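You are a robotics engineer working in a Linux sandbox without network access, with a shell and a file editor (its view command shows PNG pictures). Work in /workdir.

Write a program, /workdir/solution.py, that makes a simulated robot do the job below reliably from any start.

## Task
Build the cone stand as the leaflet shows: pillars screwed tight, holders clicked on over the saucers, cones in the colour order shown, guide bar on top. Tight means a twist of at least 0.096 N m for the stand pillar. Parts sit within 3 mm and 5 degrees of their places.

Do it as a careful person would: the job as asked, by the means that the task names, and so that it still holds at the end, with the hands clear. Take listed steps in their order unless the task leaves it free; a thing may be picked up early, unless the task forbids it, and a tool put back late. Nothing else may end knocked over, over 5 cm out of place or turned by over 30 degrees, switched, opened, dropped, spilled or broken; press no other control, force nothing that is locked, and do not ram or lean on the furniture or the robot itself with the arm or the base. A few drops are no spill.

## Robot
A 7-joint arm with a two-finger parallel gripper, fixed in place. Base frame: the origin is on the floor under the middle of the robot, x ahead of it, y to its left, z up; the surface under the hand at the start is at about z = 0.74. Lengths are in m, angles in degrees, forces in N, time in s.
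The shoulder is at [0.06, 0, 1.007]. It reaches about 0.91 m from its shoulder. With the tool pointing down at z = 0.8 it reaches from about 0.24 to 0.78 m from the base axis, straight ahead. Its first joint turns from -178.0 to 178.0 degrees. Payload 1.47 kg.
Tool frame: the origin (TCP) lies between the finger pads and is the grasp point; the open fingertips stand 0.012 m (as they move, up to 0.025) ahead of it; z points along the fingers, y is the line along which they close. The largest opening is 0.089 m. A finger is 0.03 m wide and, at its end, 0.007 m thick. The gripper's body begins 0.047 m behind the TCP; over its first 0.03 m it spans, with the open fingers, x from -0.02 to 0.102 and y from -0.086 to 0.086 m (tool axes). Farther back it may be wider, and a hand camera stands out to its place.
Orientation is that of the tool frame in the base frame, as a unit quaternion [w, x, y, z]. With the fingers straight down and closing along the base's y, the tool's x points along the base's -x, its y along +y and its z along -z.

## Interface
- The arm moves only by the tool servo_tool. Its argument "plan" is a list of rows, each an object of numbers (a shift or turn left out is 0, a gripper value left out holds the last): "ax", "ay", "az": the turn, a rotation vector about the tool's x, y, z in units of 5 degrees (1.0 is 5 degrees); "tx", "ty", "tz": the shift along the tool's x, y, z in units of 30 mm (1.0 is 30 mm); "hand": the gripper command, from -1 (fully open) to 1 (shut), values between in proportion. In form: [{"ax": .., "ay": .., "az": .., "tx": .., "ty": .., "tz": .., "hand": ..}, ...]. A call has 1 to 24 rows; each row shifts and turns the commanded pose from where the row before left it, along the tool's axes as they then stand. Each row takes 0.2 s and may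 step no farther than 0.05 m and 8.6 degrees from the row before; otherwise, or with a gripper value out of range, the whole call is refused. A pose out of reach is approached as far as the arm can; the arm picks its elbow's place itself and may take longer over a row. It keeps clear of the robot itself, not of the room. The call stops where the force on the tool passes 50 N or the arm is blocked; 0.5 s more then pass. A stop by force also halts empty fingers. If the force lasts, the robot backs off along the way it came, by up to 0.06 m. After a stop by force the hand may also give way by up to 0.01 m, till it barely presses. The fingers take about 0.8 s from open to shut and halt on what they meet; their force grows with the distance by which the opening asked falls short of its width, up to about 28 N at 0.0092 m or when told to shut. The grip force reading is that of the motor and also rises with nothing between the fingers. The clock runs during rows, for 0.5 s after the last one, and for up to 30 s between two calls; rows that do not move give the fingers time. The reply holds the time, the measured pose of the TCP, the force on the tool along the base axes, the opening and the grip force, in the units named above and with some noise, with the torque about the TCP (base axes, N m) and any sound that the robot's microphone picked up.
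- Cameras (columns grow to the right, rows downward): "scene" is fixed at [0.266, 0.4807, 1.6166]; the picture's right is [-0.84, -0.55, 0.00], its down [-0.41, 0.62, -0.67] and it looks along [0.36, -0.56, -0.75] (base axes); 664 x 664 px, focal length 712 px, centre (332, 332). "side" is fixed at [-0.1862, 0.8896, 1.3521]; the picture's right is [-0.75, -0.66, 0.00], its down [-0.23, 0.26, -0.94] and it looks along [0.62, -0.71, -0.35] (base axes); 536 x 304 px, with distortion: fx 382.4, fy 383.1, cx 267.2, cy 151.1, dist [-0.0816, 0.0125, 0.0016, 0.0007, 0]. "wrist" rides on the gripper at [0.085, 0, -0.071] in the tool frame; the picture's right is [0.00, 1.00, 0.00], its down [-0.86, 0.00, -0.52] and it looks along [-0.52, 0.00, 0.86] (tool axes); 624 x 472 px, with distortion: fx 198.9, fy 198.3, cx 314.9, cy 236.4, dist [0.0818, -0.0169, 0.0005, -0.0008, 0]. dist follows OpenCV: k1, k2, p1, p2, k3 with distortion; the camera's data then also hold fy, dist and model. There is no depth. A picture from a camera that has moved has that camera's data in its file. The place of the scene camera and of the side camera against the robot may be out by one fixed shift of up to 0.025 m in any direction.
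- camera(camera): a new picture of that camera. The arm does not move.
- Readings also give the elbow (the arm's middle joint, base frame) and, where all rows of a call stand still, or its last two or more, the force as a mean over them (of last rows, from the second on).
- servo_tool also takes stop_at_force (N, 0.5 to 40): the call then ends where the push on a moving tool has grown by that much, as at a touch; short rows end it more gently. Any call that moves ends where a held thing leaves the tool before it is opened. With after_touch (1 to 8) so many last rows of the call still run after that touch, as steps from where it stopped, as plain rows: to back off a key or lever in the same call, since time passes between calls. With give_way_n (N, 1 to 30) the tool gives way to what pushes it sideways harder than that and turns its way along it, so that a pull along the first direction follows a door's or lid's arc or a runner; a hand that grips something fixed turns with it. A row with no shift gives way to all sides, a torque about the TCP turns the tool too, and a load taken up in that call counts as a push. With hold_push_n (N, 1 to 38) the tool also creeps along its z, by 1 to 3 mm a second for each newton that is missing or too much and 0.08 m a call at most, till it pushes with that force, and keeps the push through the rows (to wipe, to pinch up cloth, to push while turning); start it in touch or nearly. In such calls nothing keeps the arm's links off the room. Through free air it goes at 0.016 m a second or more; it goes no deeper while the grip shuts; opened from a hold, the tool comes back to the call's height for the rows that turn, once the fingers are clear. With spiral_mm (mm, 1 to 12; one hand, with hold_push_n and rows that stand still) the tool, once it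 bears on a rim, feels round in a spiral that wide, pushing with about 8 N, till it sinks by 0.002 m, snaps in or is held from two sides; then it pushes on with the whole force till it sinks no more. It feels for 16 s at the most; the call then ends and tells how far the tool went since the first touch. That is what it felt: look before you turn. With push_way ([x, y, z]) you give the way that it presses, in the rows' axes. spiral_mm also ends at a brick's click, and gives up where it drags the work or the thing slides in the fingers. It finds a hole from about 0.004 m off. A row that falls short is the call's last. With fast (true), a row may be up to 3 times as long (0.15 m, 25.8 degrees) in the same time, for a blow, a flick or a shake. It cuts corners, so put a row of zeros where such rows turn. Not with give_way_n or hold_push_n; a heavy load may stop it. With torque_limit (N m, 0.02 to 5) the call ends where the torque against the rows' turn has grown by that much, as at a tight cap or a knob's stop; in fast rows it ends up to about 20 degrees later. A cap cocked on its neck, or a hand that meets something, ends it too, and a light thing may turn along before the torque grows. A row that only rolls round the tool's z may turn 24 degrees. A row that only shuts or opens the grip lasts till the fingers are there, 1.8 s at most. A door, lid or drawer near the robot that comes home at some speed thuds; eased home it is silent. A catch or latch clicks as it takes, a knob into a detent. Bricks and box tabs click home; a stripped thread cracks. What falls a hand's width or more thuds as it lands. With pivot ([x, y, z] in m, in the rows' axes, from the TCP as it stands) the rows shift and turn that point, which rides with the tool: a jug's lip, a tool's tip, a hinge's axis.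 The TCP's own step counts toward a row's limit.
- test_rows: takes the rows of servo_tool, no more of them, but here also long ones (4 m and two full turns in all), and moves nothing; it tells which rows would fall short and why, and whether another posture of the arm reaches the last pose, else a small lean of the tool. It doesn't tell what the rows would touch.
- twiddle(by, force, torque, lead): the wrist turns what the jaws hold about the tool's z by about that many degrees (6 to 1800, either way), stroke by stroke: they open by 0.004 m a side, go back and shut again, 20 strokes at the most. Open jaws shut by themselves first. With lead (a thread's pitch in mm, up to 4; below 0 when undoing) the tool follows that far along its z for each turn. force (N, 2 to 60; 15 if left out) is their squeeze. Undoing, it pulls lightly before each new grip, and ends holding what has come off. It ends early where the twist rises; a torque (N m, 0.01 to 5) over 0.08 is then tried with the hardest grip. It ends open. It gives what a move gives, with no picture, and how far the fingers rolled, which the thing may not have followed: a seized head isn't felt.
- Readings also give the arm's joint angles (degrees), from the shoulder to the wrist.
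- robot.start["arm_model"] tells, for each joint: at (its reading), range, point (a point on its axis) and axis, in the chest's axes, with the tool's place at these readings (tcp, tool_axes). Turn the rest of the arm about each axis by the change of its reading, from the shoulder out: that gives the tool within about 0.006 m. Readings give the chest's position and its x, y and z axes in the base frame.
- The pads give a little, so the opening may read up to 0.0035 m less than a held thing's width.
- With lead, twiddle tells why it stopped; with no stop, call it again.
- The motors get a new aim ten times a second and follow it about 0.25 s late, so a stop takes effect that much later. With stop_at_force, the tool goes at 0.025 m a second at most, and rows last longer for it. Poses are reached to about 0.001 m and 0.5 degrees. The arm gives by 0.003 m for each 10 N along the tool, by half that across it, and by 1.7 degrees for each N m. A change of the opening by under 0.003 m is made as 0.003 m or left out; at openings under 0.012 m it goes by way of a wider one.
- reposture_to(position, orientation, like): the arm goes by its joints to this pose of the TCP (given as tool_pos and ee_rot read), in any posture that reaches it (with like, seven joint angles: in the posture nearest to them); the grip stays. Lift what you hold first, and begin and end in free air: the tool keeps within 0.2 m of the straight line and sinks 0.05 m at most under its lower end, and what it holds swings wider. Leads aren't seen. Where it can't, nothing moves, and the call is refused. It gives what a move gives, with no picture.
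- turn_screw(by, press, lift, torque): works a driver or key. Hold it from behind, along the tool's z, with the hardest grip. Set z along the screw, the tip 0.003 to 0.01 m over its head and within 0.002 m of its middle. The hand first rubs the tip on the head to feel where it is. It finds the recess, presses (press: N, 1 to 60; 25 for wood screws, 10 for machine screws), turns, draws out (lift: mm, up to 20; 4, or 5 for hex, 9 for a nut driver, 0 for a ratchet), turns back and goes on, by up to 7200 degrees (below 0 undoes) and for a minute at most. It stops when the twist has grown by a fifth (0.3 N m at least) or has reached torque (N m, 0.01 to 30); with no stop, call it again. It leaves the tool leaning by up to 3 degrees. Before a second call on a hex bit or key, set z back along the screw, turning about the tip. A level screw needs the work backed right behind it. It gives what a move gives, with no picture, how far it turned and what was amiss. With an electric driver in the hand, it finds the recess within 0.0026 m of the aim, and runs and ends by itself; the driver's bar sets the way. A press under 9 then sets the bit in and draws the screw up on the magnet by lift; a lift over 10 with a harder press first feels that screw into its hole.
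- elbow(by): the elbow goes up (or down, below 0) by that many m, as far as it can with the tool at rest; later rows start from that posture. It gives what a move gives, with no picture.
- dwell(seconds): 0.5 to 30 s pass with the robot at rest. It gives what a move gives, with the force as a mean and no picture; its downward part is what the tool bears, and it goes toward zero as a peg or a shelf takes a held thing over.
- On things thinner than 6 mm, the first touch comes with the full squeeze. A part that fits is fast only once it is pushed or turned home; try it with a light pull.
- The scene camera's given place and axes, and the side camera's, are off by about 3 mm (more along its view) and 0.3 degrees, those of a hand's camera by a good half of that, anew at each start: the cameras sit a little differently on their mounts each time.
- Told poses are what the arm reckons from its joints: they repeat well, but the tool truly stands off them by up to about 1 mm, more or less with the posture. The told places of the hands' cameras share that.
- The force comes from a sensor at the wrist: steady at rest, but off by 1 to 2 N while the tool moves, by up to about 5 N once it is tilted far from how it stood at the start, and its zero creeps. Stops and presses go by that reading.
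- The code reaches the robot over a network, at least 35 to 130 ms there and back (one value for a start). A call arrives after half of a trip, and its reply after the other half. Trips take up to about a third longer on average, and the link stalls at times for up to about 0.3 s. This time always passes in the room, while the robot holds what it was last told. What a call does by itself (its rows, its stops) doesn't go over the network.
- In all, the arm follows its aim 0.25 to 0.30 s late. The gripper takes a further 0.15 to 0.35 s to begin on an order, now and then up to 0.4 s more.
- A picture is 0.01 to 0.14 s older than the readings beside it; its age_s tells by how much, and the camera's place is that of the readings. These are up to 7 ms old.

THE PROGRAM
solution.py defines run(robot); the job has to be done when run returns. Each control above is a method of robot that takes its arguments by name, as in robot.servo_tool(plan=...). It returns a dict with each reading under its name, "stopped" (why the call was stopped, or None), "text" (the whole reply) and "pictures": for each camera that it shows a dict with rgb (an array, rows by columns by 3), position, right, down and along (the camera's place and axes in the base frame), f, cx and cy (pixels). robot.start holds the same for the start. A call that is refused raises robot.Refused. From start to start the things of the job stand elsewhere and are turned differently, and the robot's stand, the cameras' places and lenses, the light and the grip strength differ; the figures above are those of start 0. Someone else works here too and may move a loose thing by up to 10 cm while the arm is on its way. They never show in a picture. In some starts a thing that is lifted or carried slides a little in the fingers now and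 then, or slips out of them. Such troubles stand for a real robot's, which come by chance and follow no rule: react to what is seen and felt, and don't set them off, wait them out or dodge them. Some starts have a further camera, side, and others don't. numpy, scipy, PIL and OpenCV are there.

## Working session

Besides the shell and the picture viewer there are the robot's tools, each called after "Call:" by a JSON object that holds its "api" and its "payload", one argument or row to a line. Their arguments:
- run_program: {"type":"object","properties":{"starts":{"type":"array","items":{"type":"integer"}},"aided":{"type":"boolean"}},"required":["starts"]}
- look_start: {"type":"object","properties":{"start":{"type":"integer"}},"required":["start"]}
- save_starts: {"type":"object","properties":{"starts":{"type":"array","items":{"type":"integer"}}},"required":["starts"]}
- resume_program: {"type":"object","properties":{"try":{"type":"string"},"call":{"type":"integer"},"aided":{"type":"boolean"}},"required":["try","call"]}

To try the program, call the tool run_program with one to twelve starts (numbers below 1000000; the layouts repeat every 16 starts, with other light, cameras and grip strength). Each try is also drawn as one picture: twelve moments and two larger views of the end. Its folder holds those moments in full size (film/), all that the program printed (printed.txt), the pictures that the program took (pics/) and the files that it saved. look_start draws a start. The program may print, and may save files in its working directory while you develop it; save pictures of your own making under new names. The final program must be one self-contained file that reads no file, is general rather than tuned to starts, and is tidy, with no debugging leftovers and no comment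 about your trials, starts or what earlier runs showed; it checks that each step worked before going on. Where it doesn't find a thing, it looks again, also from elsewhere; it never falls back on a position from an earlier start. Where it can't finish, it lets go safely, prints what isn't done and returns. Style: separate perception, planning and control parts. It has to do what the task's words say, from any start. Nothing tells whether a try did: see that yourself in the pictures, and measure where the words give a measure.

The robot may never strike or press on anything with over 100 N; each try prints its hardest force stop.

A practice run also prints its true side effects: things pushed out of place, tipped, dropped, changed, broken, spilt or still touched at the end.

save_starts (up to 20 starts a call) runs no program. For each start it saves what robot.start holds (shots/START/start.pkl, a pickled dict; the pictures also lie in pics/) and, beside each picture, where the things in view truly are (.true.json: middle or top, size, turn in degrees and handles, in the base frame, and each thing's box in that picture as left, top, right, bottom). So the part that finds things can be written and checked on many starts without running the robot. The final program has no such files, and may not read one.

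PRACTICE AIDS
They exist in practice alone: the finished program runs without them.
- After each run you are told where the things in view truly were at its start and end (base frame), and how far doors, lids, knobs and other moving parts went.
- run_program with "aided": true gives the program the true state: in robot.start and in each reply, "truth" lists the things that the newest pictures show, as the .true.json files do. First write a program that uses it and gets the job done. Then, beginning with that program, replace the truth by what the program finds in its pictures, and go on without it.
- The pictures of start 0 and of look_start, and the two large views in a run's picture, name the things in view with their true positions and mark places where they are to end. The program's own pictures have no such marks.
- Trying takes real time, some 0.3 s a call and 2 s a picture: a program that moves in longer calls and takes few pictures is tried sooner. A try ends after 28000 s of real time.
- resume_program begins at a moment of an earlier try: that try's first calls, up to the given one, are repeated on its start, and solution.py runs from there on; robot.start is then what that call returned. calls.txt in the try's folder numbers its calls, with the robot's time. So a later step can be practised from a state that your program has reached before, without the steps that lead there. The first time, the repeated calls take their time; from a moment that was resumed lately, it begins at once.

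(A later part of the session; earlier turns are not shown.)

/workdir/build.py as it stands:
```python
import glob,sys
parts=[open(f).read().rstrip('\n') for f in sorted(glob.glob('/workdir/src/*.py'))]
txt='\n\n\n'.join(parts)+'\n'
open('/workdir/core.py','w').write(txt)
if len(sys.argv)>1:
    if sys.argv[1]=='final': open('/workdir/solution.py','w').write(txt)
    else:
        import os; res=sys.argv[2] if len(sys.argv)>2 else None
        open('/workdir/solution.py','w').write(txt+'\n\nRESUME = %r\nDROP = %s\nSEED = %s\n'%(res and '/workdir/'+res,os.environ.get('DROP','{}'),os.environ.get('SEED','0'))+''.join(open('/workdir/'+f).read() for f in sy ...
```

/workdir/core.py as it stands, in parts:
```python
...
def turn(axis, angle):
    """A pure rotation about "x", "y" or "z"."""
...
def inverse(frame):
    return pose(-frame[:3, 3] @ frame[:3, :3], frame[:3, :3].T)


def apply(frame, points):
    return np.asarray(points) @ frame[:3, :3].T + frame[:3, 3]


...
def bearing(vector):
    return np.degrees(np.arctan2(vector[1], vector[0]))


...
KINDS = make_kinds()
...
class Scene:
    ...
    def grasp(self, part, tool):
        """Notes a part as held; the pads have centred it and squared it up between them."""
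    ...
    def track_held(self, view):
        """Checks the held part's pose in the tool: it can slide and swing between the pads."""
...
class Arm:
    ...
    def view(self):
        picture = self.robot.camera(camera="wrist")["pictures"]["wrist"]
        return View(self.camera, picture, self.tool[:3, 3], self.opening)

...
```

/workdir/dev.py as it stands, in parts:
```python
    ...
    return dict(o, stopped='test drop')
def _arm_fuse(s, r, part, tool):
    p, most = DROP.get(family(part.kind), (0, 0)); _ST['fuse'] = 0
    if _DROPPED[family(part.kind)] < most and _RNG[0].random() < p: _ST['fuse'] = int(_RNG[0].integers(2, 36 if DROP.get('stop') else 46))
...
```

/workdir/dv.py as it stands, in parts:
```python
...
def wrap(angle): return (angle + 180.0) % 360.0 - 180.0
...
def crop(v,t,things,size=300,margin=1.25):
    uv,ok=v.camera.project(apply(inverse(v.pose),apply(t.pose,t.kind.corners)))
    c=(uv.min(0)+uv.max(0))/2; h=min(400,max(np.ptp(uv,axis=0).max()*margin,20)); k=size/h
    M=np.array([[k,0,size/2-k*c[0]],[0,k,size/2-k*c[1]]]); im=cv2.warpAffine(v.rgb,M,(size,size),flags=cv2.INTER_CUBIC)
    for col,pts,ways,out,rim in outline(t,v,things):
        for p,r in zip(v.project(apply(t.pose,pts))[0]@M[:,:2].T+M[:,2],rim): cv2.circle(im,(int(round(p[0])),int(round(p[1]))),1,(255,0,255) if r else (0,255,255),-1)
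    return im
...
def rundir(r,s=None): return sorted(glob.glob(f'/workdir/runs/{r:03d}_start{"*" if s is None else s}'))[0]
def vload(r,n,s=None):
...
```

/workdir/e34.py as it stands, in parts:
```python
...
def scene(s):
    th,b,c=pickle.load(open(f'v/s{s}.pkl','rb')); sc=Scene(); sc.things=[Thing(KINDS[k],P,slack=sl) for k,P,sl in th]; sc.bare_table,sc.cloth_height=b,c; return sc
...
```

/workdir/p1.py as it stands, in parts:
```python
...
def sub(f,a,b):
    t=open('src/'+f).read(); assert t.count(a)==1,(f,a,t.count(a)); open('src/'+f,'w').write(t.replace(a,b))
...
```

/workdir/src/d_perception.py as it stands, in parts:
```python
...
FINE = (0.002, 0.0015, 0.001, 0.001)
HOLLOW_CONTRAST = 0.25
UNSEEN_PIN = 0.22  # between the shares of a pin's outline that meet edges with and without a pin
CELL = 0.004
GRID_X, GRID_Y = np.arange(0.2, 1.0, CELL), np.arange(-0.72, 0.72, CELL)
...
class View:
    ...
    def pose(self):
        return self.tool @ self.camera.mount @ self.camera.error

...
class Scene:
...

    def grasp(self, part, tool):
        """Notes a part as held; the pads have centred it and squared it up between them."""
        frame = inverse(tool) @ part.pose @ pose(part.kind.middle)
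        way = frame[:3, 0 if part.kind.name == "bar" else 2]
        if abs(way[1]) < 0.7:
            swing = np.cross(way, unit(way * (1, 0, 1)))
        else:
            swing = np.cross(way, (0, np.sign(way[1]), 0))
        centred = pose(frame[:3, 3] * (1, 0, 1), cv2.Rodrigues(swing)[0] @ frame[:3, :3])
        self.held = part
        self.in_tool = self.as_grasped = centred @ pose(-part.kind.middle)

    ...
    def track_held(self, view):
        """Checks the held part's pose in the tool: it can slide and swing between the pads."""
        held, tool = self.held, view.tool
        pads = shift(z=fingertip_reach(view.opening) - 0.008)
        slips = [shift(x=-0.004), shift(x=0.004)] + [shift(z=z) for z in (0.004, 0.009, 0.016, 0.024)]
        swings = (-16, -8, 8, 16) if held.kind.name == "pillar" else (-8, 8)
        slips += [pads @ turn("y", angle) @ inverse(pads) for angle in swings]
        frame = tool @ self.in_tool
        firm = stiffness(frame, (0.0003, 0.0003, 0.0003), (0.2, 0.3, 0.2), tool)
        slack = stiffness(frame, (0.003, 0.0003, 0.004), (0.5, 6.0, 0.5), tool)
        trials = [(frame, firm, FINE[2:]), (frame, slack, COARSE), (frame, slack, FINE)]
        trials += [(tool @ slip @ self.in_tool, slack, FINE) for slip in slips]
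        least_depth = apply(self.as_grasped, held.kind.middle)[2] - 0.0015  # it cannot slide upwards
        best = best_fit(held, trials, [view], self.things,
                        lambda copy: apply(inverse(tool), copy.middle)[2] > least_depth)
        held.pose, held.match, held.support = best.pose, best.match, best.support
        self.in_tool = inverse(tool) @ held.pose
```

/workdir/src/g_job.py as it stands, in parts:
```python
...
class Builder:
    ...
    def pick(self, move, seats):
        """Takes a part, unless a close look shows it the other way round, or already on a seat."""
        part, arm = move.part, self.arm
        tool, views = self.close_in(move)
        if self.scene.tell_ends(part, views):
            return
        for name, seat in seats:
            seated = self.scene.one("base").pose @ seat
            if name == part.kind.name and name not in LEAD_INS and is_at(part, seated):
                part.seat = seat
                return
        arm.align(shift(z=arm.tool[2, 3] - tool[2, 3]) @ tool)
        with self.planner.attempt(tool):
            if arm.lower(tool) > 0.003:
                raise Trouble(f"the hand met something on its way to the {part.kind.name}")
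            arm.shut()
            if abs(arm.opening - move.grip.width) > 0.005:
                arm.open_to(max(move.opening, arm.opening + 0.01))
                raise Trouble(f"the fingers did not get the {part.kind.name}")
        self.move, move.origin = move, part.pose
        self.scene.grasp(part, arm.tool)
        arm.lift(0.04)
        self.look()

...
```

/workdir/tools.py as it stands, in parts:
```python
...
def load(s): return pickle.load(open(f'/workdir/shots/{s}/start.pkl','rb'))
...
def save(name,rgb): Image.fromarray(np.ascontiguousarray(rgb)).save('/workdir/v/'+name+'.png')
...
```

View /workdir/v/a.png

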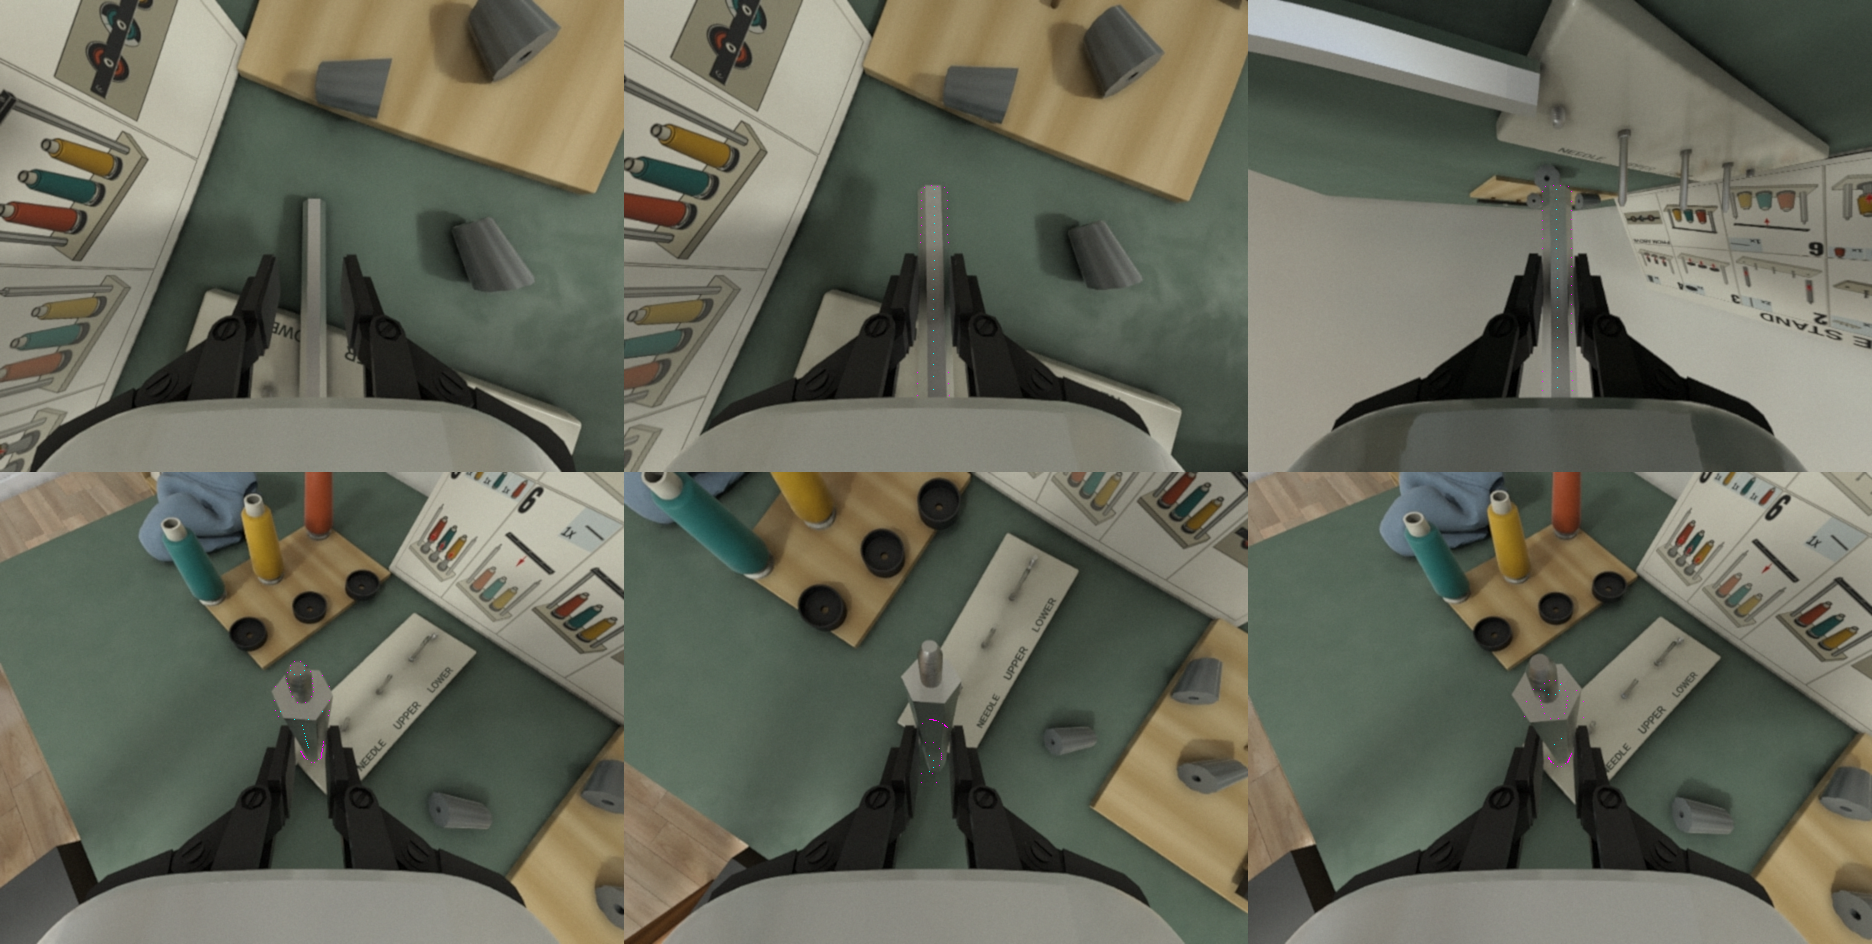

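```bash
cd /workdir && cat > e62.py <<'EOF'
from dv import *
cases=pickle.load(open('v/hcases.pkl','rb')); out=[]
for r,s,n,pick,sup,e,t0,t1,first in cases:
    d=pickle.load(open(f'{rundir(r,s)}/v{n:03d}.pkl','rb')); tool=d['tool']; P=tool@d['in_tool']; mid=apply(P,KINDS['pillar'].middle)
    T=min([t for t in d['truth'] if 'stand pillar' in t['name']],key=lambda t:np.linalg.norm(t['centre']-mid),default=None)
    if T is None or np.linalg.norm(T['centre']-mid)>.05: continue
    c=apply(inverse(tool),np.array(T['centre']))
    sw=np.arange(-180,180,.25); ax=np.c_[np.sin(np.radians(sw)),0*sw,np.cos(np.radians(sw))]; W=ax@tool[:3,:3].T
    s0=np.degrees(np.arctan2(d['in_tool'][0,2],d['in_tool'][2,2]))
    cost=np.abs(np.degrees(np.arccos(W[:,2].clip(-1,1)))-T['tilt'])+.01*np.abs(wrap(sw-s0))
    # the axis passes near the pads
    pad=np.array([0,0,.015])-c; off=np.abs(ax[:,0]*pad[2]-ax[:,2]*pad[0]); cost+=100*np.maximum(off-.02,0)
    k=cost.argmin(); m0=apply(d['in_tool'],KINDS['pillar'].middle)
    out.append(dict(r=r,s=s,n=n,w=pick[3],first=first,c=c,sw=sw[k],pre=d['in_tool'],opening=d['opening'],tilt=T['tilt']))
    if pick[3]=='0.018' and r>=41: print('*' if first else ' ',r,s,n,'open %.1f'%(d['opening']*1e3),'true',(c*1e3).round(0),'sw %.0f'%sw[k],'| pre',(m0*1e3).round(0),'%.0f'%s0,'tilt',T['tilt'])
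pickle.dump(out,open('v/hcases2.pkl','wb'))
EOF
python e62.py
```

```text
* 41 65 69 open 19.7 true [-14.   1.  41.] sw 116 | pre [-1.  0. 29.] 130 tilt 97
  41 65 70 open 19.7 true [-14.   0.  40.] sw -47 | pre [-0. -0. 31.] 132 tilt 179
  41 65 71 open 19.7 true [-14.  -0.  39.] sw -46 | pre [-12.  -0.  42.] 132 tilt 178
  41 65 72 open 19.2 true [-15.   0.  39.] sw -53 | pre [-12.  -0.  42.] 132 tilt 175
  41 65 73 open 19.2 true [-15.   0.  39.] sw -53 | pre [-13.  -0.  40.] 127 tilt 180
  41 65 74 open 19.2 true [-14.   1.  38.] sw -53 | pre [-13.  -0.  47.] 129 tilt 178
  41 65 75 open 19.2 true [-15.   0.  39.] sw -50 | pre [-13.  -0.  47.] 129 tilt 179
* 41 65 84 open 19.7 true [-1.  0. 29.] sw 130 | pre [-0.  0. 30.] 130 tilt 90
  41 65 85 open 19.7 true [-1. -0. 29.] sw 132 | pre [ 0. -0. 30.] 131 tilt 1
  41 65 86 open 19.7 true [-1.  0. 30.] sw 131 | pre [ 0. -0. 30.] 131 tilt 1
  41 65 87 open 19.7 true [-2. -0. 29.] sw 130 | pre [ 0. -0. 30.] 131 tilt 1
  41 65 88 open 19.7 true [-1.  0. 29.] sw 130 | pre [ 1. -0. 31.] 131 tilt 1
* 42 65 27 open 19.7 true [34.  1.  9.] sw 120 | pre [35.  0.  9.] 120 tilt 90
* 42 65 44 open 19.7 true [-0.  1. 29.] sw -130 | pre [ 0.  0. 30.] -130 tilt 90
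  42 65 45 open 19.7 true [-0.  0. 30.] sw -116 | pre [ 2.  0. 29.] -123 tilt 7
  42 65 46 open 19.7 true [-1.  0. 30.] sw -116 | pre [ 2.  0. 29.] -123 tilt 7
  42 65 47 open 19.7 true [-1. -1. 29.] sw -116 | pre [ 2.  0. 29.] -123 tilt 7
  42 65 48 open 19.7 true [-1.  0. 29.] sw -152 | pre [-2.  0. 29.] -141 tilt 11
  42 65 49 open 19.7 true [-0.  0. 28.] sw -157 | pre [-2.  1. 29.] -141 tilt 16
  42 65 50 open 19.7 true [ 0. -0. 28.] sw -157 | pre [-2.  1. 29.] -141 tilt 16
* 42 65 59 open 19.7 true [-1. -0. 33.] sw 130 | pre [ 0.  0. 32.] 130 tilt 90
  42 65 60 open 19.7 true [-1. -0. 32.] sw 130 | pre [ 1.  0. 34.] 131 tilt 1
  42 65 61 open 19.7 true [-1.  1. 32.] sw 130 | pre [ 1.  0. 34.] 131 tilt 1
  42 65 62 open 19.7 true [-1. -0. 31.] sw 124 | pre [ 1.  0. 34.] 131 tilt 7
  42 65 63 open 19.7 true [-1. -1. 31.] sw 138 | pre [ 1. -0. 34.] 131 tilt 7
  42 65 64 open 19.7 true [-1.  0. 31.] sw 136 | pre [-1. -0. 44.] 130 tilt 6
  42 65 65 open 19.7 true [-1. -0. 31.] sw 134 | pre [-0. -0. 52.] 130 tilt 5
* 42 69 48 open 16.8 true [ 1. -0. 31.] sw -131 | pre [ 1.  0. 29.] -130 tilt 99
  42 69 49 open 16.8 true [ 1. -0. 31.] sw -130 | pre [-2. -0. 29.] -130 tilt 1
  42 69 50 open 16.8 true [ 1. -0. 31.] sw -131 | pre [-2. -0. 29.] -130 tilt 1
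* 42 71 33 open 19.6 true [-29.  -0.   2.] sw -130 | pre [-30.   0.   3.] -130 tilt 79
  42 71 34 open 19.6 true [-29.  -1.   2.] sw -130 | pre [-31.   0.  11.] -134 tilt 4
  42 71 35 open 19.6 true [-29.  -1.   2.] sw -140 | pre [-31.   1.  11.] -134 tilt 5
  42 71 36 open 19.6 true [-28.   0.   2.] sw -130 | pre [-31.   1.  11.] -134 tilt 75
  42 71 37 open 19.6 true [-28.   1.   2.] sw -130 | pre [-31.   1.  11.] -134 tilt 75
  42 71 38 open 19.6 true [-28.   1.   2.] sw -130 | pre [-31.   1.  11.] -134 tilt 75
  42 71 39 open 19.6 true [-29.  -1.   2.] sw -130 | pre [-31.   1.  11.] -134 tilt 5
  42 71 40 open 19.6 true [-29.  -1.   2.] sw -130 | pre [-31.   1.  11.] -134 tilt 5
  42 71 41 open 19.6 true [-29.  -1.   2.] sw -133 | pre [-33.   1.  11.] -131 tilt 2
  42 71 42 open 19.6 true [-30.   0.   2.] sw -133 | pre [-33.   2.  11.] -131 tilt 2
* 42 71 63 open 19.6 true [ 2.  1. 17.] sw -91 | pre [ 1.  0. 17.] -91 tilt 90
  42 71 64 open 19.6 true [ 1.  1. 17.] sw -91 | pre [ 0. -0. 17.] -91 tilt 90
  42 71 65 open 19.6 true [ 1.  1. 18.] sw -91 | pre [ 0. -0. 17.] -91 tilt 90
* 42 71 74 open 19.6 true [ 1. -1. 28.] sw 130 | pre [-0.  0. 29.] 130 tilt 90
  42 71 75 open 19.6 true [ 2. -0. 30.] sw 129 | pre [-0.  0. 29.] 130 tilt 1
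  42 71 76 open 19.6 true [ 1. -1. 29.] sw 130 | pre [-0.  0. 29.] 130 tilt 0
  42 71 77 open 19.6 true [ 2.  0. 28.] sw 124 | pre [-0.  0. 29.] 130 tilt 6
  42 71 78 open 19.6 true [ 2. -0. 28.] sw 133 | pre [ 4. -0. 30.] 129 tilt 4
  42 71 79 open 19.6 true [ 0.  1. 27.] sw 134 | pre [ 4. -0. 30.] 129 tilt 5
  42 71 80 open 19.6 true [ 0.  1. 27.] sw 123 | pre [ 4. -0. 30.] 128 tilt 5
* 42 72 35 open 19.5 true [-1.  1. 19.] sw 91 | pre [-1.  0. 19.] 91 tilt 97
  42 72 36 open 19.5 true [-2. -0. 19.] sw 91 | pre [-0.  0. 19.] 91 tilt 90
  42 72 37 open 19.2 true [-1.  0. 19.] sw 91 | pre [-0. -0. 18.] 91 tilt 90
* 42 72 46 open 19.5 true [-4. -0. 31.] sw 130 | pre [-1.  0. 29.] 130 tilt 90
  42 72 47 open 19.5 true [-3. -1. 31.] sw 131 | pre [-2.  0. 31.] 131 tilt 1
  42 72 48 open 19.5 true [-3.  0. 31.] sw 131 | pre [-2.  0. 31.] 131 tilt 1
  42 72 49 open 19.5 true [-3. -1. 30.] sw 126 | pre [-1.  0. 31.] 131 tilt 5
  42 72 50 open 19.5 true [-3. -1. 30.] sw 132 | pre [ 0.  1. 32.] 130 tilt 3
  42 72 51 open 19.5 true [-4. -0. 29.] sw 136 | pre [ 0.  1. 32.] 129 tilt 6
  42 72 52 open 19.5 true [-3. -0. 29.] sw 123 | pre [-0.  1. 30.] 126 tilt 3
* 42 74 31 open 19.7 true [-29.   1.   3.] sw -131 | pre [-30.   0.   4.] -130 tilt 81
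  42 74 32 open 19.7 true [-28.   1.   3.] sw -130 | pre [-33.  -0.   5.] -119 tilt 12
  42 74 33 open 19.7 true [-29.   0.   4.] sw -131 | pre [-33.  -0.   5.] -119 tilt 74
  42 74 34 open 19.7 true [-29.   1.   4.] sw -131 | pre [-33.  -0.   5.] -119 tilt 74
  42 74 35 open 19.7 true [-29.   1.   3.] sw -130 | pre [-34.  -1.   5.] -119 tilt 75
  42 74 36 open 19.7 true [-30.   1.   4.] sw -131 | pre [-34.  -1.   5.] -119 tilt 12
  42 74 37 open 19.7 true [-29.   0.   3.] sw -107 | pre [-34.  -1.   5.] -119 tilt 12
  42 74 38 open 19.2 true [-28.  -0.   2.] sw -104 | pre [-34.  -1.   5.] -119 tilt 15
  42 74 39 open 19.2 true [-28.  -0.   2.] sw -134 | pre [-33.  -1.   5.] -120 tilt 15
* 42 74 48 open 19.7 true [-4.  0. 36.] sw 130 | pre [ 1.  0. 31.] 130 tilt 90
  42 74 49 open 19.7 true [-4.  0. 35.] sw 130 | pre [-3. -0. 34.] 130 tilt 0
  42 74 50 open 19.7 true [-4.  1. 35.] sw 161 | pre [-2. -0. 36.] 145 tilt 16
  42 74 51 open 19.7 true [-5. -0. 34.] sw 124 | pre [-2.  0. 36.] 145 tilt 21
  42 74 52 open 19.7 true [-5. -1. 34.] sw 124 | pre [-8.  0. 31.] 133 tilt 9
  42 74 53 open 19.7 true [-5. -0. 34.] sw 124 | pre [-6.  0. 48.] 134 tilt 10
  42 74 54 open 19.7 true [-5. -0. 34.] sw 176 | pre [ 5.  0. 47.] 150 tilt 26
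* 42 74 63 open 19.7 true [-1.  0. 30.] sw 130 | pre [-1.  0. 29.] 130 tilt 81
  42 74 64 open 19.7 true [-0.  0. 29.] sw 128 | pre [-5.  0. 29.] 130 tilt 2
  42 74 65 open 19.7 true [-0.  0. 29.] sw 128 | pre [-5. -0. 29.] 130 tilt 2
* 42 74 75 open 19.7 true [-1.  0. 30.] sw 130 | pre [-0.  0. 29.] 130 tilt 97
  42 74 76 open 19.7 true [-0.  0. 30.] sw 129 | pre [-0.  0. 31.] 130 tilt 1
  42 74 77 open 19.7 true [-0. -0. 30.] sw 129 | pre [ 1.  0. 32.] 131 tilt 2
  42 74 78 open 19.7 true [-1.  0. 29.] sw 125 | pre [ 1.  0. 32.] 131 tilt 6
  42 74 79 open 19.7 true [-1.  1. 29.] sw 126 | pre [ 5.  0. 32.] 130 tilt 5
  42 74 80 open 19.7 true [-0.  0. 29.] sw 176 | pre [12.  0. 37.] 151 tilt 25
  42 74 81 open 19.7 true [-0.  1. 29.] sw 176 | pre [12.  0. 37.] 151 tilt 25
* 42 74 90 open 19.7 true [-1.  0. 30.] sw 130 | pre [-0.  0. 29.] 130 tilt 90
  42 74 91 open 19.7 true [-2.  0. 30.] sw 130 | pre [-0. -0. 29.] 130 tilt 0
  42 74 92 open 19.7 true [-1. -0. 30.] sw 132 | pre [ 1.  0. 31.] 131 tilt 1
* 42 75 28 open 19.4 true [40.  0. 20.] sw 91 | pre [40.  0. 20.] 91 tilt 94
* 42 75 37 open 19.8 true [30.  1.  7.] sw 130 | pre [31.  0.  5.] 130 tilt 90
  42 75 38 open 19.8 true [29. -0.  8.] sw 130 | pre [35.  0.  5.] 130 tilt 0
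  42 75 39 open 19.8 true [29.  0.  7.] sw 130 | pre [35.  0.  5.] 130 tilt 0
```

```bash
cd /workdir && cat > e63.py <<'EOF'
from dv import *
import sys
C=pickle.load(open('v/hcases2.pkl','rb')); W=sys.argv[1]; verbose=len(sys.argv)>2
K=KINDS['pillar']; res=[]; cur=None; t0=time.time()
for c in C:
    if c['w']!=W or (W=='0.017' and c['r']<33): continue
    v,sc,d=vload(c['r'],c['n'],c['s'])
    if c['first'] or cur is None or cur[0]!=(c['r'],c['s']):
        sc.held.pose=v.tool@c['pre']; h=sc.held
        try: sc.grasp(h,v.tool,c['opening'])
        except TypeError: sc.grasp(h,v.tool)
    else: sc.in_tool,sc.as_grasped=cur[1:]
    sc.track_held(v); cur=((c['r'],c['s']),sc.in_tool,sc.as_grasped)
    e=apply(sc.in_tool,K.middle)-c['c']; ax=sc.in_tool[:3,2]; al=e@ax; lat=np.linalg.norm(e-al*ax); dt=sc.held.tilt-c['tilt']
    res.append((lat*1e3,abs(al)*1e3,abs(dt),sc.held.support))
    if verbose and (lat>.002 or abs(al)>.003 or abs(dt)>2): print('*' if c['first'] else ' ',c['r'],c['s'],c['n'],'open %.1f lat %.1f along %.1f tilt %.0f/%d sup %.2f sw %.0f'%(c['opening']*1e3,lat*1e3,al*1e3,sc.held.tilt,c['tilt'],sc.held.support,np.degrees(np.arctan2(ax[0],ax[2]))))
R=np.array(res); print(len(R),'lat>2',(R[:,0]>2).sum(),'lat>4',(R[:,0]>4).sum(),'along>3',(R[:,1]>3).sum(),'tilt>2',(R[:,2]>2).sum(),'tilt>5',(R[:,2]>5).sum(),'median',np.median(R,axis=0).round(2),'%.0fs'%(time.time()-t0))
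EOF
cp -r src src_ctx8; (python e63.py 0.018; python e63.py 0.017 v) 2>&1 | tail -40
```

```text
128 lat>2 83 lat>4 47 along>3 40 tilt>2 72 tilt>5 53 median [2.82 1.53 3.96 0.24] 30s
  39 56 21 open 16.7 lat 1.1 along -3.8 tilt 6/6 sup 0.31 sw 162
  39 56 22 open 16.7 lat 1.4 along -3.7 tilt 0/0 sup 0.29 sw 162
  39 58 21 open 16.8 lat 2.1 along -3.7 tilt 5/5 sup 0.24 sw 168
  39 58 22 open 16.8 lat 1.9 along -3.8 tilt 0/0 sup 0.24 sw 168
* 40 73 12 open 16.7 lat 5.8 along 38.9 tilt 0/5 sup 0.19 sw 180
  40 73 13 open 16.7 lat 2.7 along 38.9 tilt 1/5 sup 0.23 sw 179
  40 73 14 open 16.7 lat 2.7 along 38.9 tilt 9/11 sup 0.19 sw 164
  40 73 15 open 16.7 lat 1.3 along 26.7 tilt 1/1 sup 0.19 sw 164
  40 76 21 open 16.7 lat 2.7 along -3.3 tilt 6/6 sup 0.28 sw 167
  40 76 22 open 16.7 lat 2.8 along -4.3 tilt 0/0 sup 0.25 sw 167
* 40 77 12 open 17.2 lat 4.2 along 31.8 tilt 2/4 sup 0.20 sw -178
  40 77 13 open 17.2 lat 3.0 along 31.4 tilt 2/3 sup 0.21 sw -178
  41 65 25 open 17.3 lat 1.4 along 16.1 tilt 0/0 sup 0.24 sw 160
  41 68 14 open 17.1 lat 0.9 along 12.0 tilt 1/0 sup 0.29 sw 180
* 41 68 25 open 16.8 lat 0.4 along 15.2 tilt 0/0 sup 0.26 sw 173
* 42 65 74 open 17.3 lat 4.8 along 8.4 tilt 0/0 sup 0.20 sw 180
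  42 65 75 open 17.3 lat 4.9 along 8.5 tilt 0/1 sup 0.29 sw 180
  42 65 76 open 17.3 lat 0.7 along 4.0 tilt 4/0 sup 0.30 sw 175
* 42 71 12 open 16.8 lat 10.7 along 39.4 tilt 7/2 sup 0.12 sw 172
  42 71 13 open 16.8 lat 9.8 along 39.0 tilt 6/2 sup 0.13 sw 173
  42 71 14 open 16.8 lat 9.0 along 38.9 tilt 8/13 sup 0.13 sw 173
  42 71 15 open 16.8 lat 5.7 along 40.1 tilt 8/13 sup 0.17 sw 173
  42 71 52 open 17.1 lat 2.1 along -0.9 tilt 0/0 sup 0.27 sw -180
* 42 71 89 open 16.8 lat 1.0 along 22.1 tilt 0/1 sup 0.27 sw -180
  42 71 90 open 16.8 lat 1.4 along 23.2 tilt 0/0 sup 0.27 sw -180
  42 71 91 open 16.8 lat 0.6 along 22.7 tilt 0/0 sup 0.25 sw -180
* 42 72 12 open 17.1 lat 0.7 along 24.2 tilt 0/1 sup 0.30 sw -180
  42 72 13 open 17.1 lat 0.9 along 24.6 tilt 0/0 sup 0.31 sw -180
163 lat>2 15 lat>4 8 along>3 27 tilt>2 9 tilt>5 1 median [0.77 0.32 0.22 0.29] 31s
```

```bash
cd /workdir && cat > p2.py <<'EOF'
from p1 import *
f='src/d_perception.py'
sub(f,'''    def grasp(self, part, tool):
        """Notes a part as held; the pads have centred it and squared it up between them."""
        frame = inverse(tool) @ part.pose @ pose(part.kind.middle)
''','''    def grasp(self, part, tool, opening):
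        """Notes a part as held; the pads have centred it and squared it up between them."""
        frame = inverse(tool) @ part.pose @ pose(part.kind.middle)
        if part.kind.name == "pillar":  # the opening tells if they bear on its flats or on its corners
            frame = frame @ turn("z", bearing(frame[1]) + (0 if opening > ON_CORNERS else 90))
''')
sub(f,'HOLLOW_CONTRAST = 0.25\n','HOLLOW_CONTRAST = 0.25\nON_CORNERS = 0.0183\n')
sub('src/g_job.py','self.scene.grasp(part, arm.tool)','self.scene.grasp(part, arm.tool, arm.opening)')
sub('dev.py','def _arm_fuse(s, r, part, tool):','def _arm_fuse(s, r, part, *a):')
EOF
python p2.py; (python e63.py 0.018 v) 2>&1 | tail -70
```

```text
  41 65 73 open 19.2 lat 9.0 along 13.2 tilt 6/180 sup 0.24 sw 133
  41 65 74 open 19.2 lat 9.6 along 12.0 tilt 4/178 sup 0.23 sw 133
  41 65 75 open 19.2 lat 9.1 along 12.5 tilt 4/179 sup 0.23 sw 133
  41 65 87 open 19.7 lat 3.1 along 0.7 tilt 1/1 sup 0.38 sw 131
  41 65 88 open 19.7 lat 2.5 along 0.6 tilt 0/1 sup 0.35 sw 131
* 42 65 44 open 19.7 lat 1.5 along -1.3 tilt 97/90 sup 0.13 sw -123
  42 65 45 open 19.7 lat 2.4 along -1.1 tilt 0/7 sup 0.15 sw -123
  42 65 46 open 19.7 lat 2.3 along -1.7 tilt 0/7 sup 0.14 sw -123
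  42 65 47 open 19.7 lat 1.2 along 0.5 tilt 18/7 sup 0.16 sw -141
  42 65 48 open 19.7 lat 0.3 along 0.5 tilt 0/11 sup 0.17 sw -141
  42 65 49 open 19.7 lat 1.7 along -0.0 tilt 0/16 sup 0.16 sw -141
  42 65 50 open 19.7 lat 2.5 along 0.1 tilt 0/16 sup 0.16 sw -141
  42 65 60 open 19.7 lat 2.3 along 0.4 tilt 0/1 sup 0.34 sw 131
  42 65 61 open 19.7 lat 2.1 along 0.3 tilt 0/1 sup 0.30 sw 131
  42 65 62 open 19.7 lat 3.1 along -0.4 tilt 0/7 sup 0.19 sw 131
  42 65 63 open 19.7 lat 10.4 along -7.8 tilt 2/7 sup 0.18 sw 130
  42 65 64 open 19.7 lat 16.6 along -13.3 tilt 1/6 sup 0.20 sw 129
  42 65 65 open 19.7 lat 17.1 along -12.6 tilt 0/5 sup 0.20 sw 129
* 42 69 48 open 16.8 lat 0.9 along 3.3 tilt 100/99 sup 0.28 sw -130
  42 69 49 open 16.8 lat 1.2 along 3.5 tilt 0/1 sup 0.29 sw -130
  42 69 50 open 16.8 lat 0.9 along 4.0 tilt 0/1 sup 0.29 sw -130
* 42 71 33 open 19.6 lat 7.8 along -4.8 tilt 75/79 sup 0.17 sw -134
  42 71 34 open 19.6 lat 7.4 along -5.4 tilt 0/4 sup 0.15 sw -134
  42 71 35 open 19.6 lat 7.2 along -5.2 tilt 0/5 sup 0.15 sw -134
  42 71 36 open 19.6 lat 7.8 along -4.2 tilt 70/75 sup 0.22 sw -134
  42 71 37 open 19.6 lat 8.2 along -4.6 tilt 71/75 sup 0.23 sw -134
  42 71 38 open 19.6 lat 7.6 along -4.5 tilt 71/75 sup 0.24 sw -134
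  42 71 39 open 19.6 lat 7.3 along -5.2 tilt 0/5 sup 0.18 sw -134
  42 71 40 open 19.6 lat 10.1 along -3.6 tilt 3/5 sup 0.24 sw -132
  42 71 41 open 19.6 lat 10.1 along -2.9 tilt 0/2 sup 0.25 sw -132
  42 71 42 open 19.6 lat 9.2 along -3.5 tilt 0/2 sup 0.26 sw -131
  42 71 65 open 19.6 lat 2.1 along 0.6 tilt 98/90 sup 0.21 sw -83
  42 71 77 open 19.6 lat 3.2 along 0.5 tilt 2/6 sup 0.27 sw 129
  42 71 78 open 19.6 lat 3.4 along 0.5 tilt 1/4 sup 0.30 sw 129
  42 71 79 open 19.6 lat 5.1 along 1.1 tilt 1/5 sup 0.26 sw 128
  42 71 80 open 19.6 lat 5.1 along 1.4 tilt 0/5 sup 0.29 sw 128
  42 72 49 open 19.5 lat 3.9 along 1.9 tilt 2/5 sup 0.30 sw 130
  42 72 50 open 19.5 lat 3.7 along 1.5 tilt 0/3 sup 0.31 sw 130
  42 72 51 open 19.5 lat 3.0 along 1.9 tilt 4/6 sup 0.27 sw 126
  42 72 52 open 19.5 lat 2.8 along 1.5 tilt 0/3 sup 0.23 sw 126
* 42 74 31 open 19.7 lat 3.8 along 3.1 tilt 93/81 sup 0.13 sw -119
  42 74 32 open 19.7 lat 4.2 along 3.7 tilt 0/12 sup 0.13 sw -119
  42 74 33 open 19.7 lat 3.4 along 3.5 tilt 86/74 sup 0.18 sw -119
  42 74 34 open 19.7 lat 3.4 along 3.5 tilt 86/74 sup 0.18 sw -119
  42 74 35 open 19.7 lat 4.0 along 2.9 tilt 86/75 sup 0.20 sw -119
  42 74 36 open 19.7 lat 3.3 along 2.9 tilt 0/12 sup 0.13 sw -119
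  42 74 37 open 19.7 lat 3.6 along 2.8 tilt 0/12 sup 0.13 sw -119
  42 74 38 open 19.2 lat 5.4 along 2.6 tilt 1/15 sup 0.17 sw -120
  42 74 39 open 19.2 lat 5.6 along 3.2 tilt 0/15 sup 0.15 sw -120
  42 74 49 open 19.7 lat 2.0 along 0.7 tilt 16/0 sup 0.29 sw 145
  42 74 50 open 19.7 lat 2.4 along 0.9 tilt 0/16 sup 0.31 sw 145
  42 74 51 open 19.7 lat 4.1 along -0.0 tilt 13/21 sup 0.22 sw 133
  42 74 52 open 19.7 lat 9.8 along -10.9 tilt 1/9 sup 0.20 sw 134
  42 74 53 open 19.7 lat 15.1 along -7.0 tilt 16/10 sup 0.31 sw 150
  42 74 54 open 19.7 lat 15.3 along -7.1 tilt 0/26 sup 0.29 sw 150
* 42 74 63 open 19.7 lat 3.1 along -3.0 tilt 80/81 sup 0.19 sw 130
  42 74 64 open 19.7 lat 3.6 along -3.7 tilt 0/2 sup 0.17 sw 130
  42 74 65 open 19.7 lat 3.7 along -8.7 tilt 1/2 sup 0.18 sw 131
  42 74 76 open 19.7 lat 2.4 along 0.5 tilt 1/1 sup 0.31 sw 131
  42 74 77 open 19.7 lat 2.8 along 0.1 tilt 0/2 sup 0.30 sw 131
  42 74 78 open 19.7 lat 6.5 along 2.3 tilt 1/6 sup 0.20 sw 130
  42 74 79 open 19.7 lat 14.8 along -0.8 tilt 20/5 sup 0.28 sw 151
  42 74 80 open 19.7 lat 14.6 along -1.2 tilt 0/25 sup 0.25 sw 151
  42 74 81 open 19.7 lat 14.6 along -0.9 tilt 0/25 sup 0.26 sw 151
  42 74 91 open 19.7 lat 2.2 along 1.3 tilt 1/0 sup 0.35 sw 131
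* 42 75 28 open 19.4 lat 1.0 along -1.7 tilt 98/94 sup 0.29 sw 87
* 42 75 37 open 19.8 lat 1.9 along 5.7 tilt 90/90 sup 0.27 sw 130
  42 75 38 open 19.8 lat 1.3 along 6.5 tilt 0/0 sup 0.32 sw 130
  42 75 39 open 19.8 lat 2.0 along 6.4 tilt 0/0 sup 0.30 sw 130
128 lat>2 83 lat>4 47 along>3 40 tilt>2 72 tilt>5 53 median [2.82 1.53 3.96 0.24] 28sTraceback (most recent call last):
  File "/workdir/p2.py", line 3, in <module>
    sub(f,'''    def grasp(self, part, tool):
    ~~~^^^^^^^^^^^^^^^^^^^^^^^^^^^^^^^^^^^^^^
            """Notes a part as held; the pads have centred it and squared it up between them."""
            ^^^^^^^^^^^^^^^^^^^^^^^^^^^^^^^^^^^^^^^^^^^^^^^^^^^^^^^^^^^^^^^^^^^^^^^^^^^^^^^^^^^^
    ...<5 lines>...
                frame = frame @ turn("z", bearing(frame[1]) + (0 if opening > ON_CORNERS else 90))
                ^^^^^^^^^^^^^^^^^^^^^^^^^^^^^^^^^^^^^^^^^^^^^^^^^^^^^^^^^^^^^^^^^^^^^^^^^^^^^^^^^^
    ''')
    ^^^^
  File "/workdir/p1.py", line 3, in sub
    t=open('src/'+f).read(); assert t.count(a)==1,(f,a,t.count(a)); open('src/'+f,'w').write(t.replace(a,b))
      ~~~~^^^^^^^^^^
FileNotFoundError: [Errno 2] No such file or directory: 'src/src/d_perception.py'
```

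```bash
cd /workdir && cat > p2.py <<'EOF'
from p1 import *
f='d_perception.py'
sub(f,'HOLLOW_CONTRAST = 0.25\n','HOLLOW_CONTRAST = 0.25\nON_CORNERS = 0.0183  # a wider opening holds a pillar by its corners, a narrower one by its flats\n')
sub(f,'''        frame = tool @ self.in_tool
        firm =''','''        spin = turn("z", 30 * (held.kind.name == "pillar" and view.opening > ON_CORNERS))
        frame = tool @ self.in_tool @ spin
        firm =''')
sub(f,'[(tool @ slip @ self.in_tool, slack, FINE) for slip in slips]','[(tool @ slip @ self.in_tool @ spin, slack, FINE) for slip in slips]')
sub(f,'held.pose, held.match, held.support = best.pose, best.match, best.support\n        self.in_tool','held.pose, held.match, held.support = best.pose @ inverse(spin), best.match, best.support\n        self.in_tool')
EOF
python p2.py; (python e63.py 0.018 v) 2>&1 | cut -c1-80 | tail -45
```

```text
  38 41 35 open 19.2 lat 6.7 along -1.7 tilt 1/4 sup 0.27 sw 131
  38 41 36 open 19.2 lat 7.2 along -1.7 tilt 1/4 sup 0.28 sw 131
* 41 65 69 open 19.7 lat 1.3 along 16.9 tilt 82/97 sup 0.35 sw 132
  41 65 70 open 19.7 lat 1.7 along 16.8 tilt 0/179 sup 0.32 sw 132
  41 65 71 open 19.7 lat 2.4 along 15.7 tilt 0/178 sup 0.29 sw 132
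  41 65 72 open 19.2 lat 1.9 along 10.5 tilt 2/175 sup 0.26 sw 130
  41 65 73 open 19.2 lat 1.8 along 11.1 tilt 3/180 sup 0.22 sw 130
  41 65 74 open 19.2 lat 10.7 along 12.4 tilt 17/178 sup 0.29 sw 146
  41 65 75 open 19.2 lat 10.9 along 15.6 tilt 17/179 sup 0.33 sw 145
  42 65 62 open 19.7 lat 8.4 along -4.8 tilt 2/7 sup 0.23 sw 130
  42 65 63 open 19.7 lat 4.5 along 1.3 tilt 4/7 sup 0.28 sw 128
  42 65 64 open 19.7 lat 2.4 along 1.0 tilt 4/6 sup 0.31 sw 127
  42 65 65 open 19.7 lat 2.8 along 1.6 tilt 3/5 sup 0.32 sw 127
* 42 69 48 open 16.8 lat 0.9 along 3.3 tilt 100/99 sup 0.28 sw -130
  42 69 49 open 16.8 lat 1.2 along 3.5 tilt 0/1 sup 0.29 sw -130
  42 69 50 open 16.8 lat 0.9 along 4.0 tilt 0/1 sup 0.29 sw -130
  42 71 37 open 19.6 lat 2.5 along 0.8 tilt 75/75 sup 0.28 sw -130
  42 71 77 open 19.6 lat 2.7 along 0.7 tilt 2/6 sup 0.31 sw 129
  42 71 78 open 19.6 lat 2.9 along 0.8 tilt 0/4 sup 0.37 sw 129
  42 71 79 open 19.6 lat 4.8 along 1.4 tilt 1/5 sup 0.31 sw 128
  42 71 80 open 19.6 lat 4.8 along 1.7 tilt 0/5 sup 0.34 sw 128
  42 72 49 open 19.5 lat 2.1 along 1.3 tilt 4/5 sup 0.33 sw 128
  42 72 51 open 19.5 lat 3.2 along 2.3 tilt 4/6 sup 0.32 sw 126
  42 72 52 open 19.5 lat 2.9 along 1.9 tilt 0/3 sup 0.29 sw 126
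* 42 74 31 open 19.7 lat 5.5 along 1.6 tilt 89/81 sup 0.16 sw -123
  42 74 32 open 19.7 lat 6.0 along 2.1 tilt 4/12 sup 0.12 sw -123
  42 74 33 open 19.7 lat 5.2 along 2.0 tilt 82/74 sup 0.18 sw -123
  42 74 34 open 19.7 lat 5.1 along 2.1 tilt 82/74 sup 0.22 sw -123
  42 74 36 open 19.7 lat 0.6 along 0.3 tilt 10/12 sup 0.18 sw -129
  42 74 37 open 19.7 lat 1.2 along 0.1 tilt 10/12 sup 0.18 sw -129
  42 74 38 open 19.2 lat 3.1 along 0.1 tilt 10/15 sup 0.17 sw -129
  42 74 39 open 19.2 lat 3.4 along 0.8 tilt 10/15 sup 0.17 sw -129
* 42 74 48 open 19.7 lat 2.1 along 1.3 tilt 91/90 sup 0.32 sw 129
  42 74 76 open 19.7 lat 4.9 along 4.9 tilt 16/1 sup 0.54 sw 146
  42 74 77 open 19.7 lat 5.3 along 4.4 tilt 15/2 sup 0.53 sw 146
  42 74 78 open 19.7 lat 16.9 along 1.1 tilt 20/6 sup 0.37 sw 152
  42 74 79 open 19.7 lat 15.9 along 1.6 tilt 21/5 sup 0.41 sw 151
  42 74 80 open 19.7 lat 15.6 along 2.0 tilt 1/25 sup 0.45 sw 151
  42 74 81 open 19.7 lat 15.8 along 2.3 tilt 1/25 sup 0.43 sw 151
128 lat>2 30 lat>4 18 along>3 13 tilt>2 33 tilt>5 20 median [1.02 0.92 0.5  0.32
```

```bash
cd /workdir && cat > e61.py <<'EOF'
from dv import *
import sys
C={(c['r'],c['s'],c['n']):c for c in pickle.load(open('v/hcases2.pkl','rb'))}
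ims=[]
for key,sw in [((42,74,76),129),((42,74,76),146),((42,74,31),-130),((42,65,62),124),((42,71,77),124),((42,74,78),125)]:
    r,s,n=key; c=C[key]; v,sc,d=vload(r,n,s); h=sc.held
    h.pose=v.tool@pose(c['c']*(1,0,1))@turn('y',sw)@turn('z',30)@pose(-h.kind.middle)
    ims.append(crop(v,h,sc.things,450,1.3))
im=np.vstack([np.hstack(ims[:3]),np.hstack(ims[3:])]); Image.fromarray(im).save('v/a.png')
EOF
python e61.py
```

```text
(no output)
```

View /workdir/v/a.png

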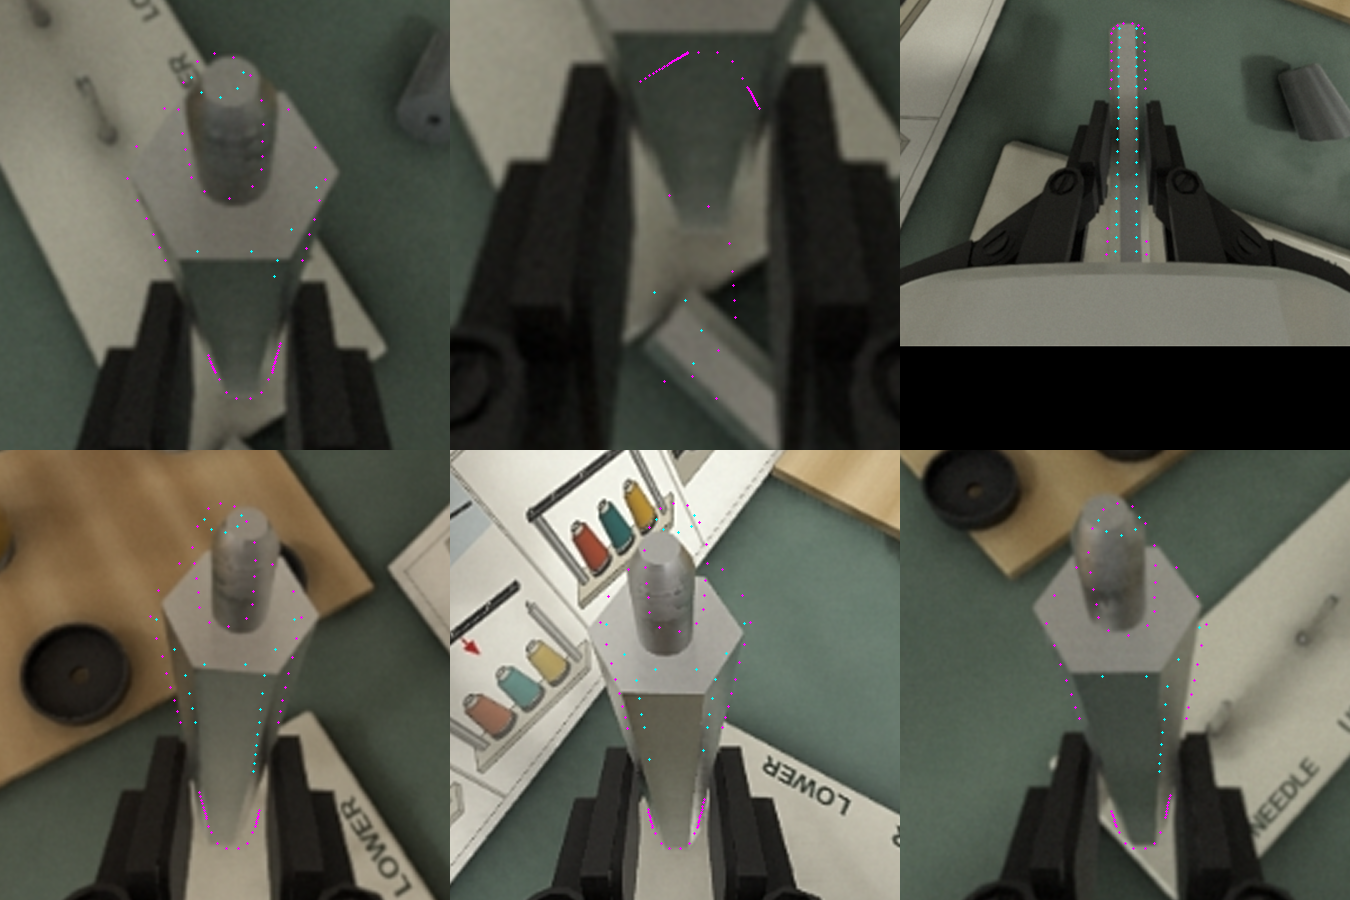

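```bash
cd /workdir && cat src/a_geometry.py | sed -n 20,137p
```

```text
# Geometry
# ======================================================================================

UP = np.array([0.0, 0.0, 1.0])


def pose(position=(0, 0, 0), rotation=np.eye(3)):
    result = np.eye(4)
    result[:3, :3], result[:3, 3] = rotation, position
    return result


def shift(x=0.0, y=0.0, z=0.0):
    return pose((x, y, z))


def turn(axis, angle):
    """A pure rotation about "x", "y" or "z"."""
    i, j = {"x": (1, 2), "y": (2, 0), "z": (0, 1)}[axis]
    cos, sin = np.cos(np.radians(angle)), np.sin(np.radians(angle))
    result = np.eye(4)
    result[i, i], result[i, j], result[j, i], result[j, j] = cos, -sin, sin, cos
    return result


def inverse(frame):
    return pose(-frame[:3, 3] @ frame[:3, :3], frame[:3, :3].T)


def apply(frame, points):
    return np.asarray(points) @ frame[:3, :3].T + frame[:3, 3]


def unit(vectors):
    return vectors / np.maximum(np.linalg.norm(vectors, axis=-1, keepdims=True), 1e-12)


def bearing(vector):
    return np.degrees(np.arctan2(vector[1], vector[0]))


def angle_between(a, b):
    return np.degrees(np.arccos(np.clip(unit(a) @ unit(b), -1, 1)))


def distance(a, b):
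    return np.linalg.norm(a[:3, 3] - b[:3, 3])


def rotation_between(a, b):
    """The rotation vector (radians, in the axes of a) that turns pose a into pose b."""
    return cv2.Rodrigues(a[:3, :3].T @ b[:3, :3])[0].ravel()


def nudged(frame, step):
    """The pose after a shift step[:3] and a rotation step[3:] (radians) in its own axes."""
    return frame @ pose(step[:3], cv2.Rodrigues(np.array(step[3:], float))[0])


def blend(a, b, share):
    """The pose that share of the straight way from a to b."""
    rotation = a[:3, :3] @ cv2.Rodrigues(share * rotation_between(a, b))[0]
    return pose(a[:3, 3] + share * (b[:3, 3] - a[:3, 3]), rotation)


class Solid:
    """A convex polyhedron. If it has a colour, its edges are used to find it in pictures."""

    def __init__(self, corners, colour=None):
        self.corners, self.colour = np.array(corners, float), colour
        hull = ConvexHull(self.corners)
        planes = np.unique(hull.equations.round(6) + 0.0, axis=0)
        self.normals, self.offsets = planes[:, :3], planes[:, 3]
        spacing = np.clip(np.ptp(self.corners, axis=0).max() / 30, 0.003, 0.008)
        samples = []
        for face, neighbours in enumerate(hull.neighbors):
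            for other in neighbours[neighbours > face]:
                first, second = hull.equations[[face, other], :3]
                if first @ second > 0.9999:
                    continue
                a, b = self.corners[np.intersect1d(*hull.simplices[[face, other]])]
                count = max(1, round(np.linalg.norm(b - a) / spacing))
                samples += [(a + (b - a) * (k + 0.5) / count, unit(b - a), first, second)
                            for k in range(count)]
        self.edge_points, self.edge_ways, *self.edge_faces = np.transpose(samples, (1, 0, 2))
        self.edge_sharp = np.sum(self.edge_faces[0] * self.edge_faces[1], axis=1) < 0.7

    def gap(self, points):
        """A lower bound of each point's distance; below zero inside."""
        return (points @ self.normals.T + self.offsets).max(axis=-1)

    def hides(self, points, eye, margin):
        """Whether the solid, grown by margin, lies between each point and the eye."""
        start = points @ self.normals.T + self.offsets - margin
        slope = (eye - points) @ self.normals.T + 1e-12
        crossing = -start / slope
        enter = np.where(slope < 0, crossing, 0.0).max(axis=1)
        leave = np.where(slope > 0, crossing, 1.0).min(axis=1)
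        return np.maximum(enter, 0) < np.minimum(leave, 1)


class Ring:
    """A circular edge on a part's upper face, such as the mouth of a hole."""

    def __init__(self, radius, height, x=0.0):
        self.outward = np.array(lathe((1, 0), sides=12 if radius < 0.01 else 28))
        self.points = (x, 0, height) + radius * self.outward
        self.ways = np.cross(UP, self.outward)


def block(length, width, bottom, top):
    return list(itertools.product((-length / 2, length / 2), (-width / 2, width / 2), (bottom, top)))


def lathe(*rings, sides=28, at=(0.0, 0.0)):
    """Corners of a body of revolution about z, from rings of (radius, height)."""
    angles = np.arange(sides) * 2 * np.pi / sides
    return [(at[0] + r * np.cos(a), at[1] + r * np.sin(a), z) for r, z in rings for a in angles]
```

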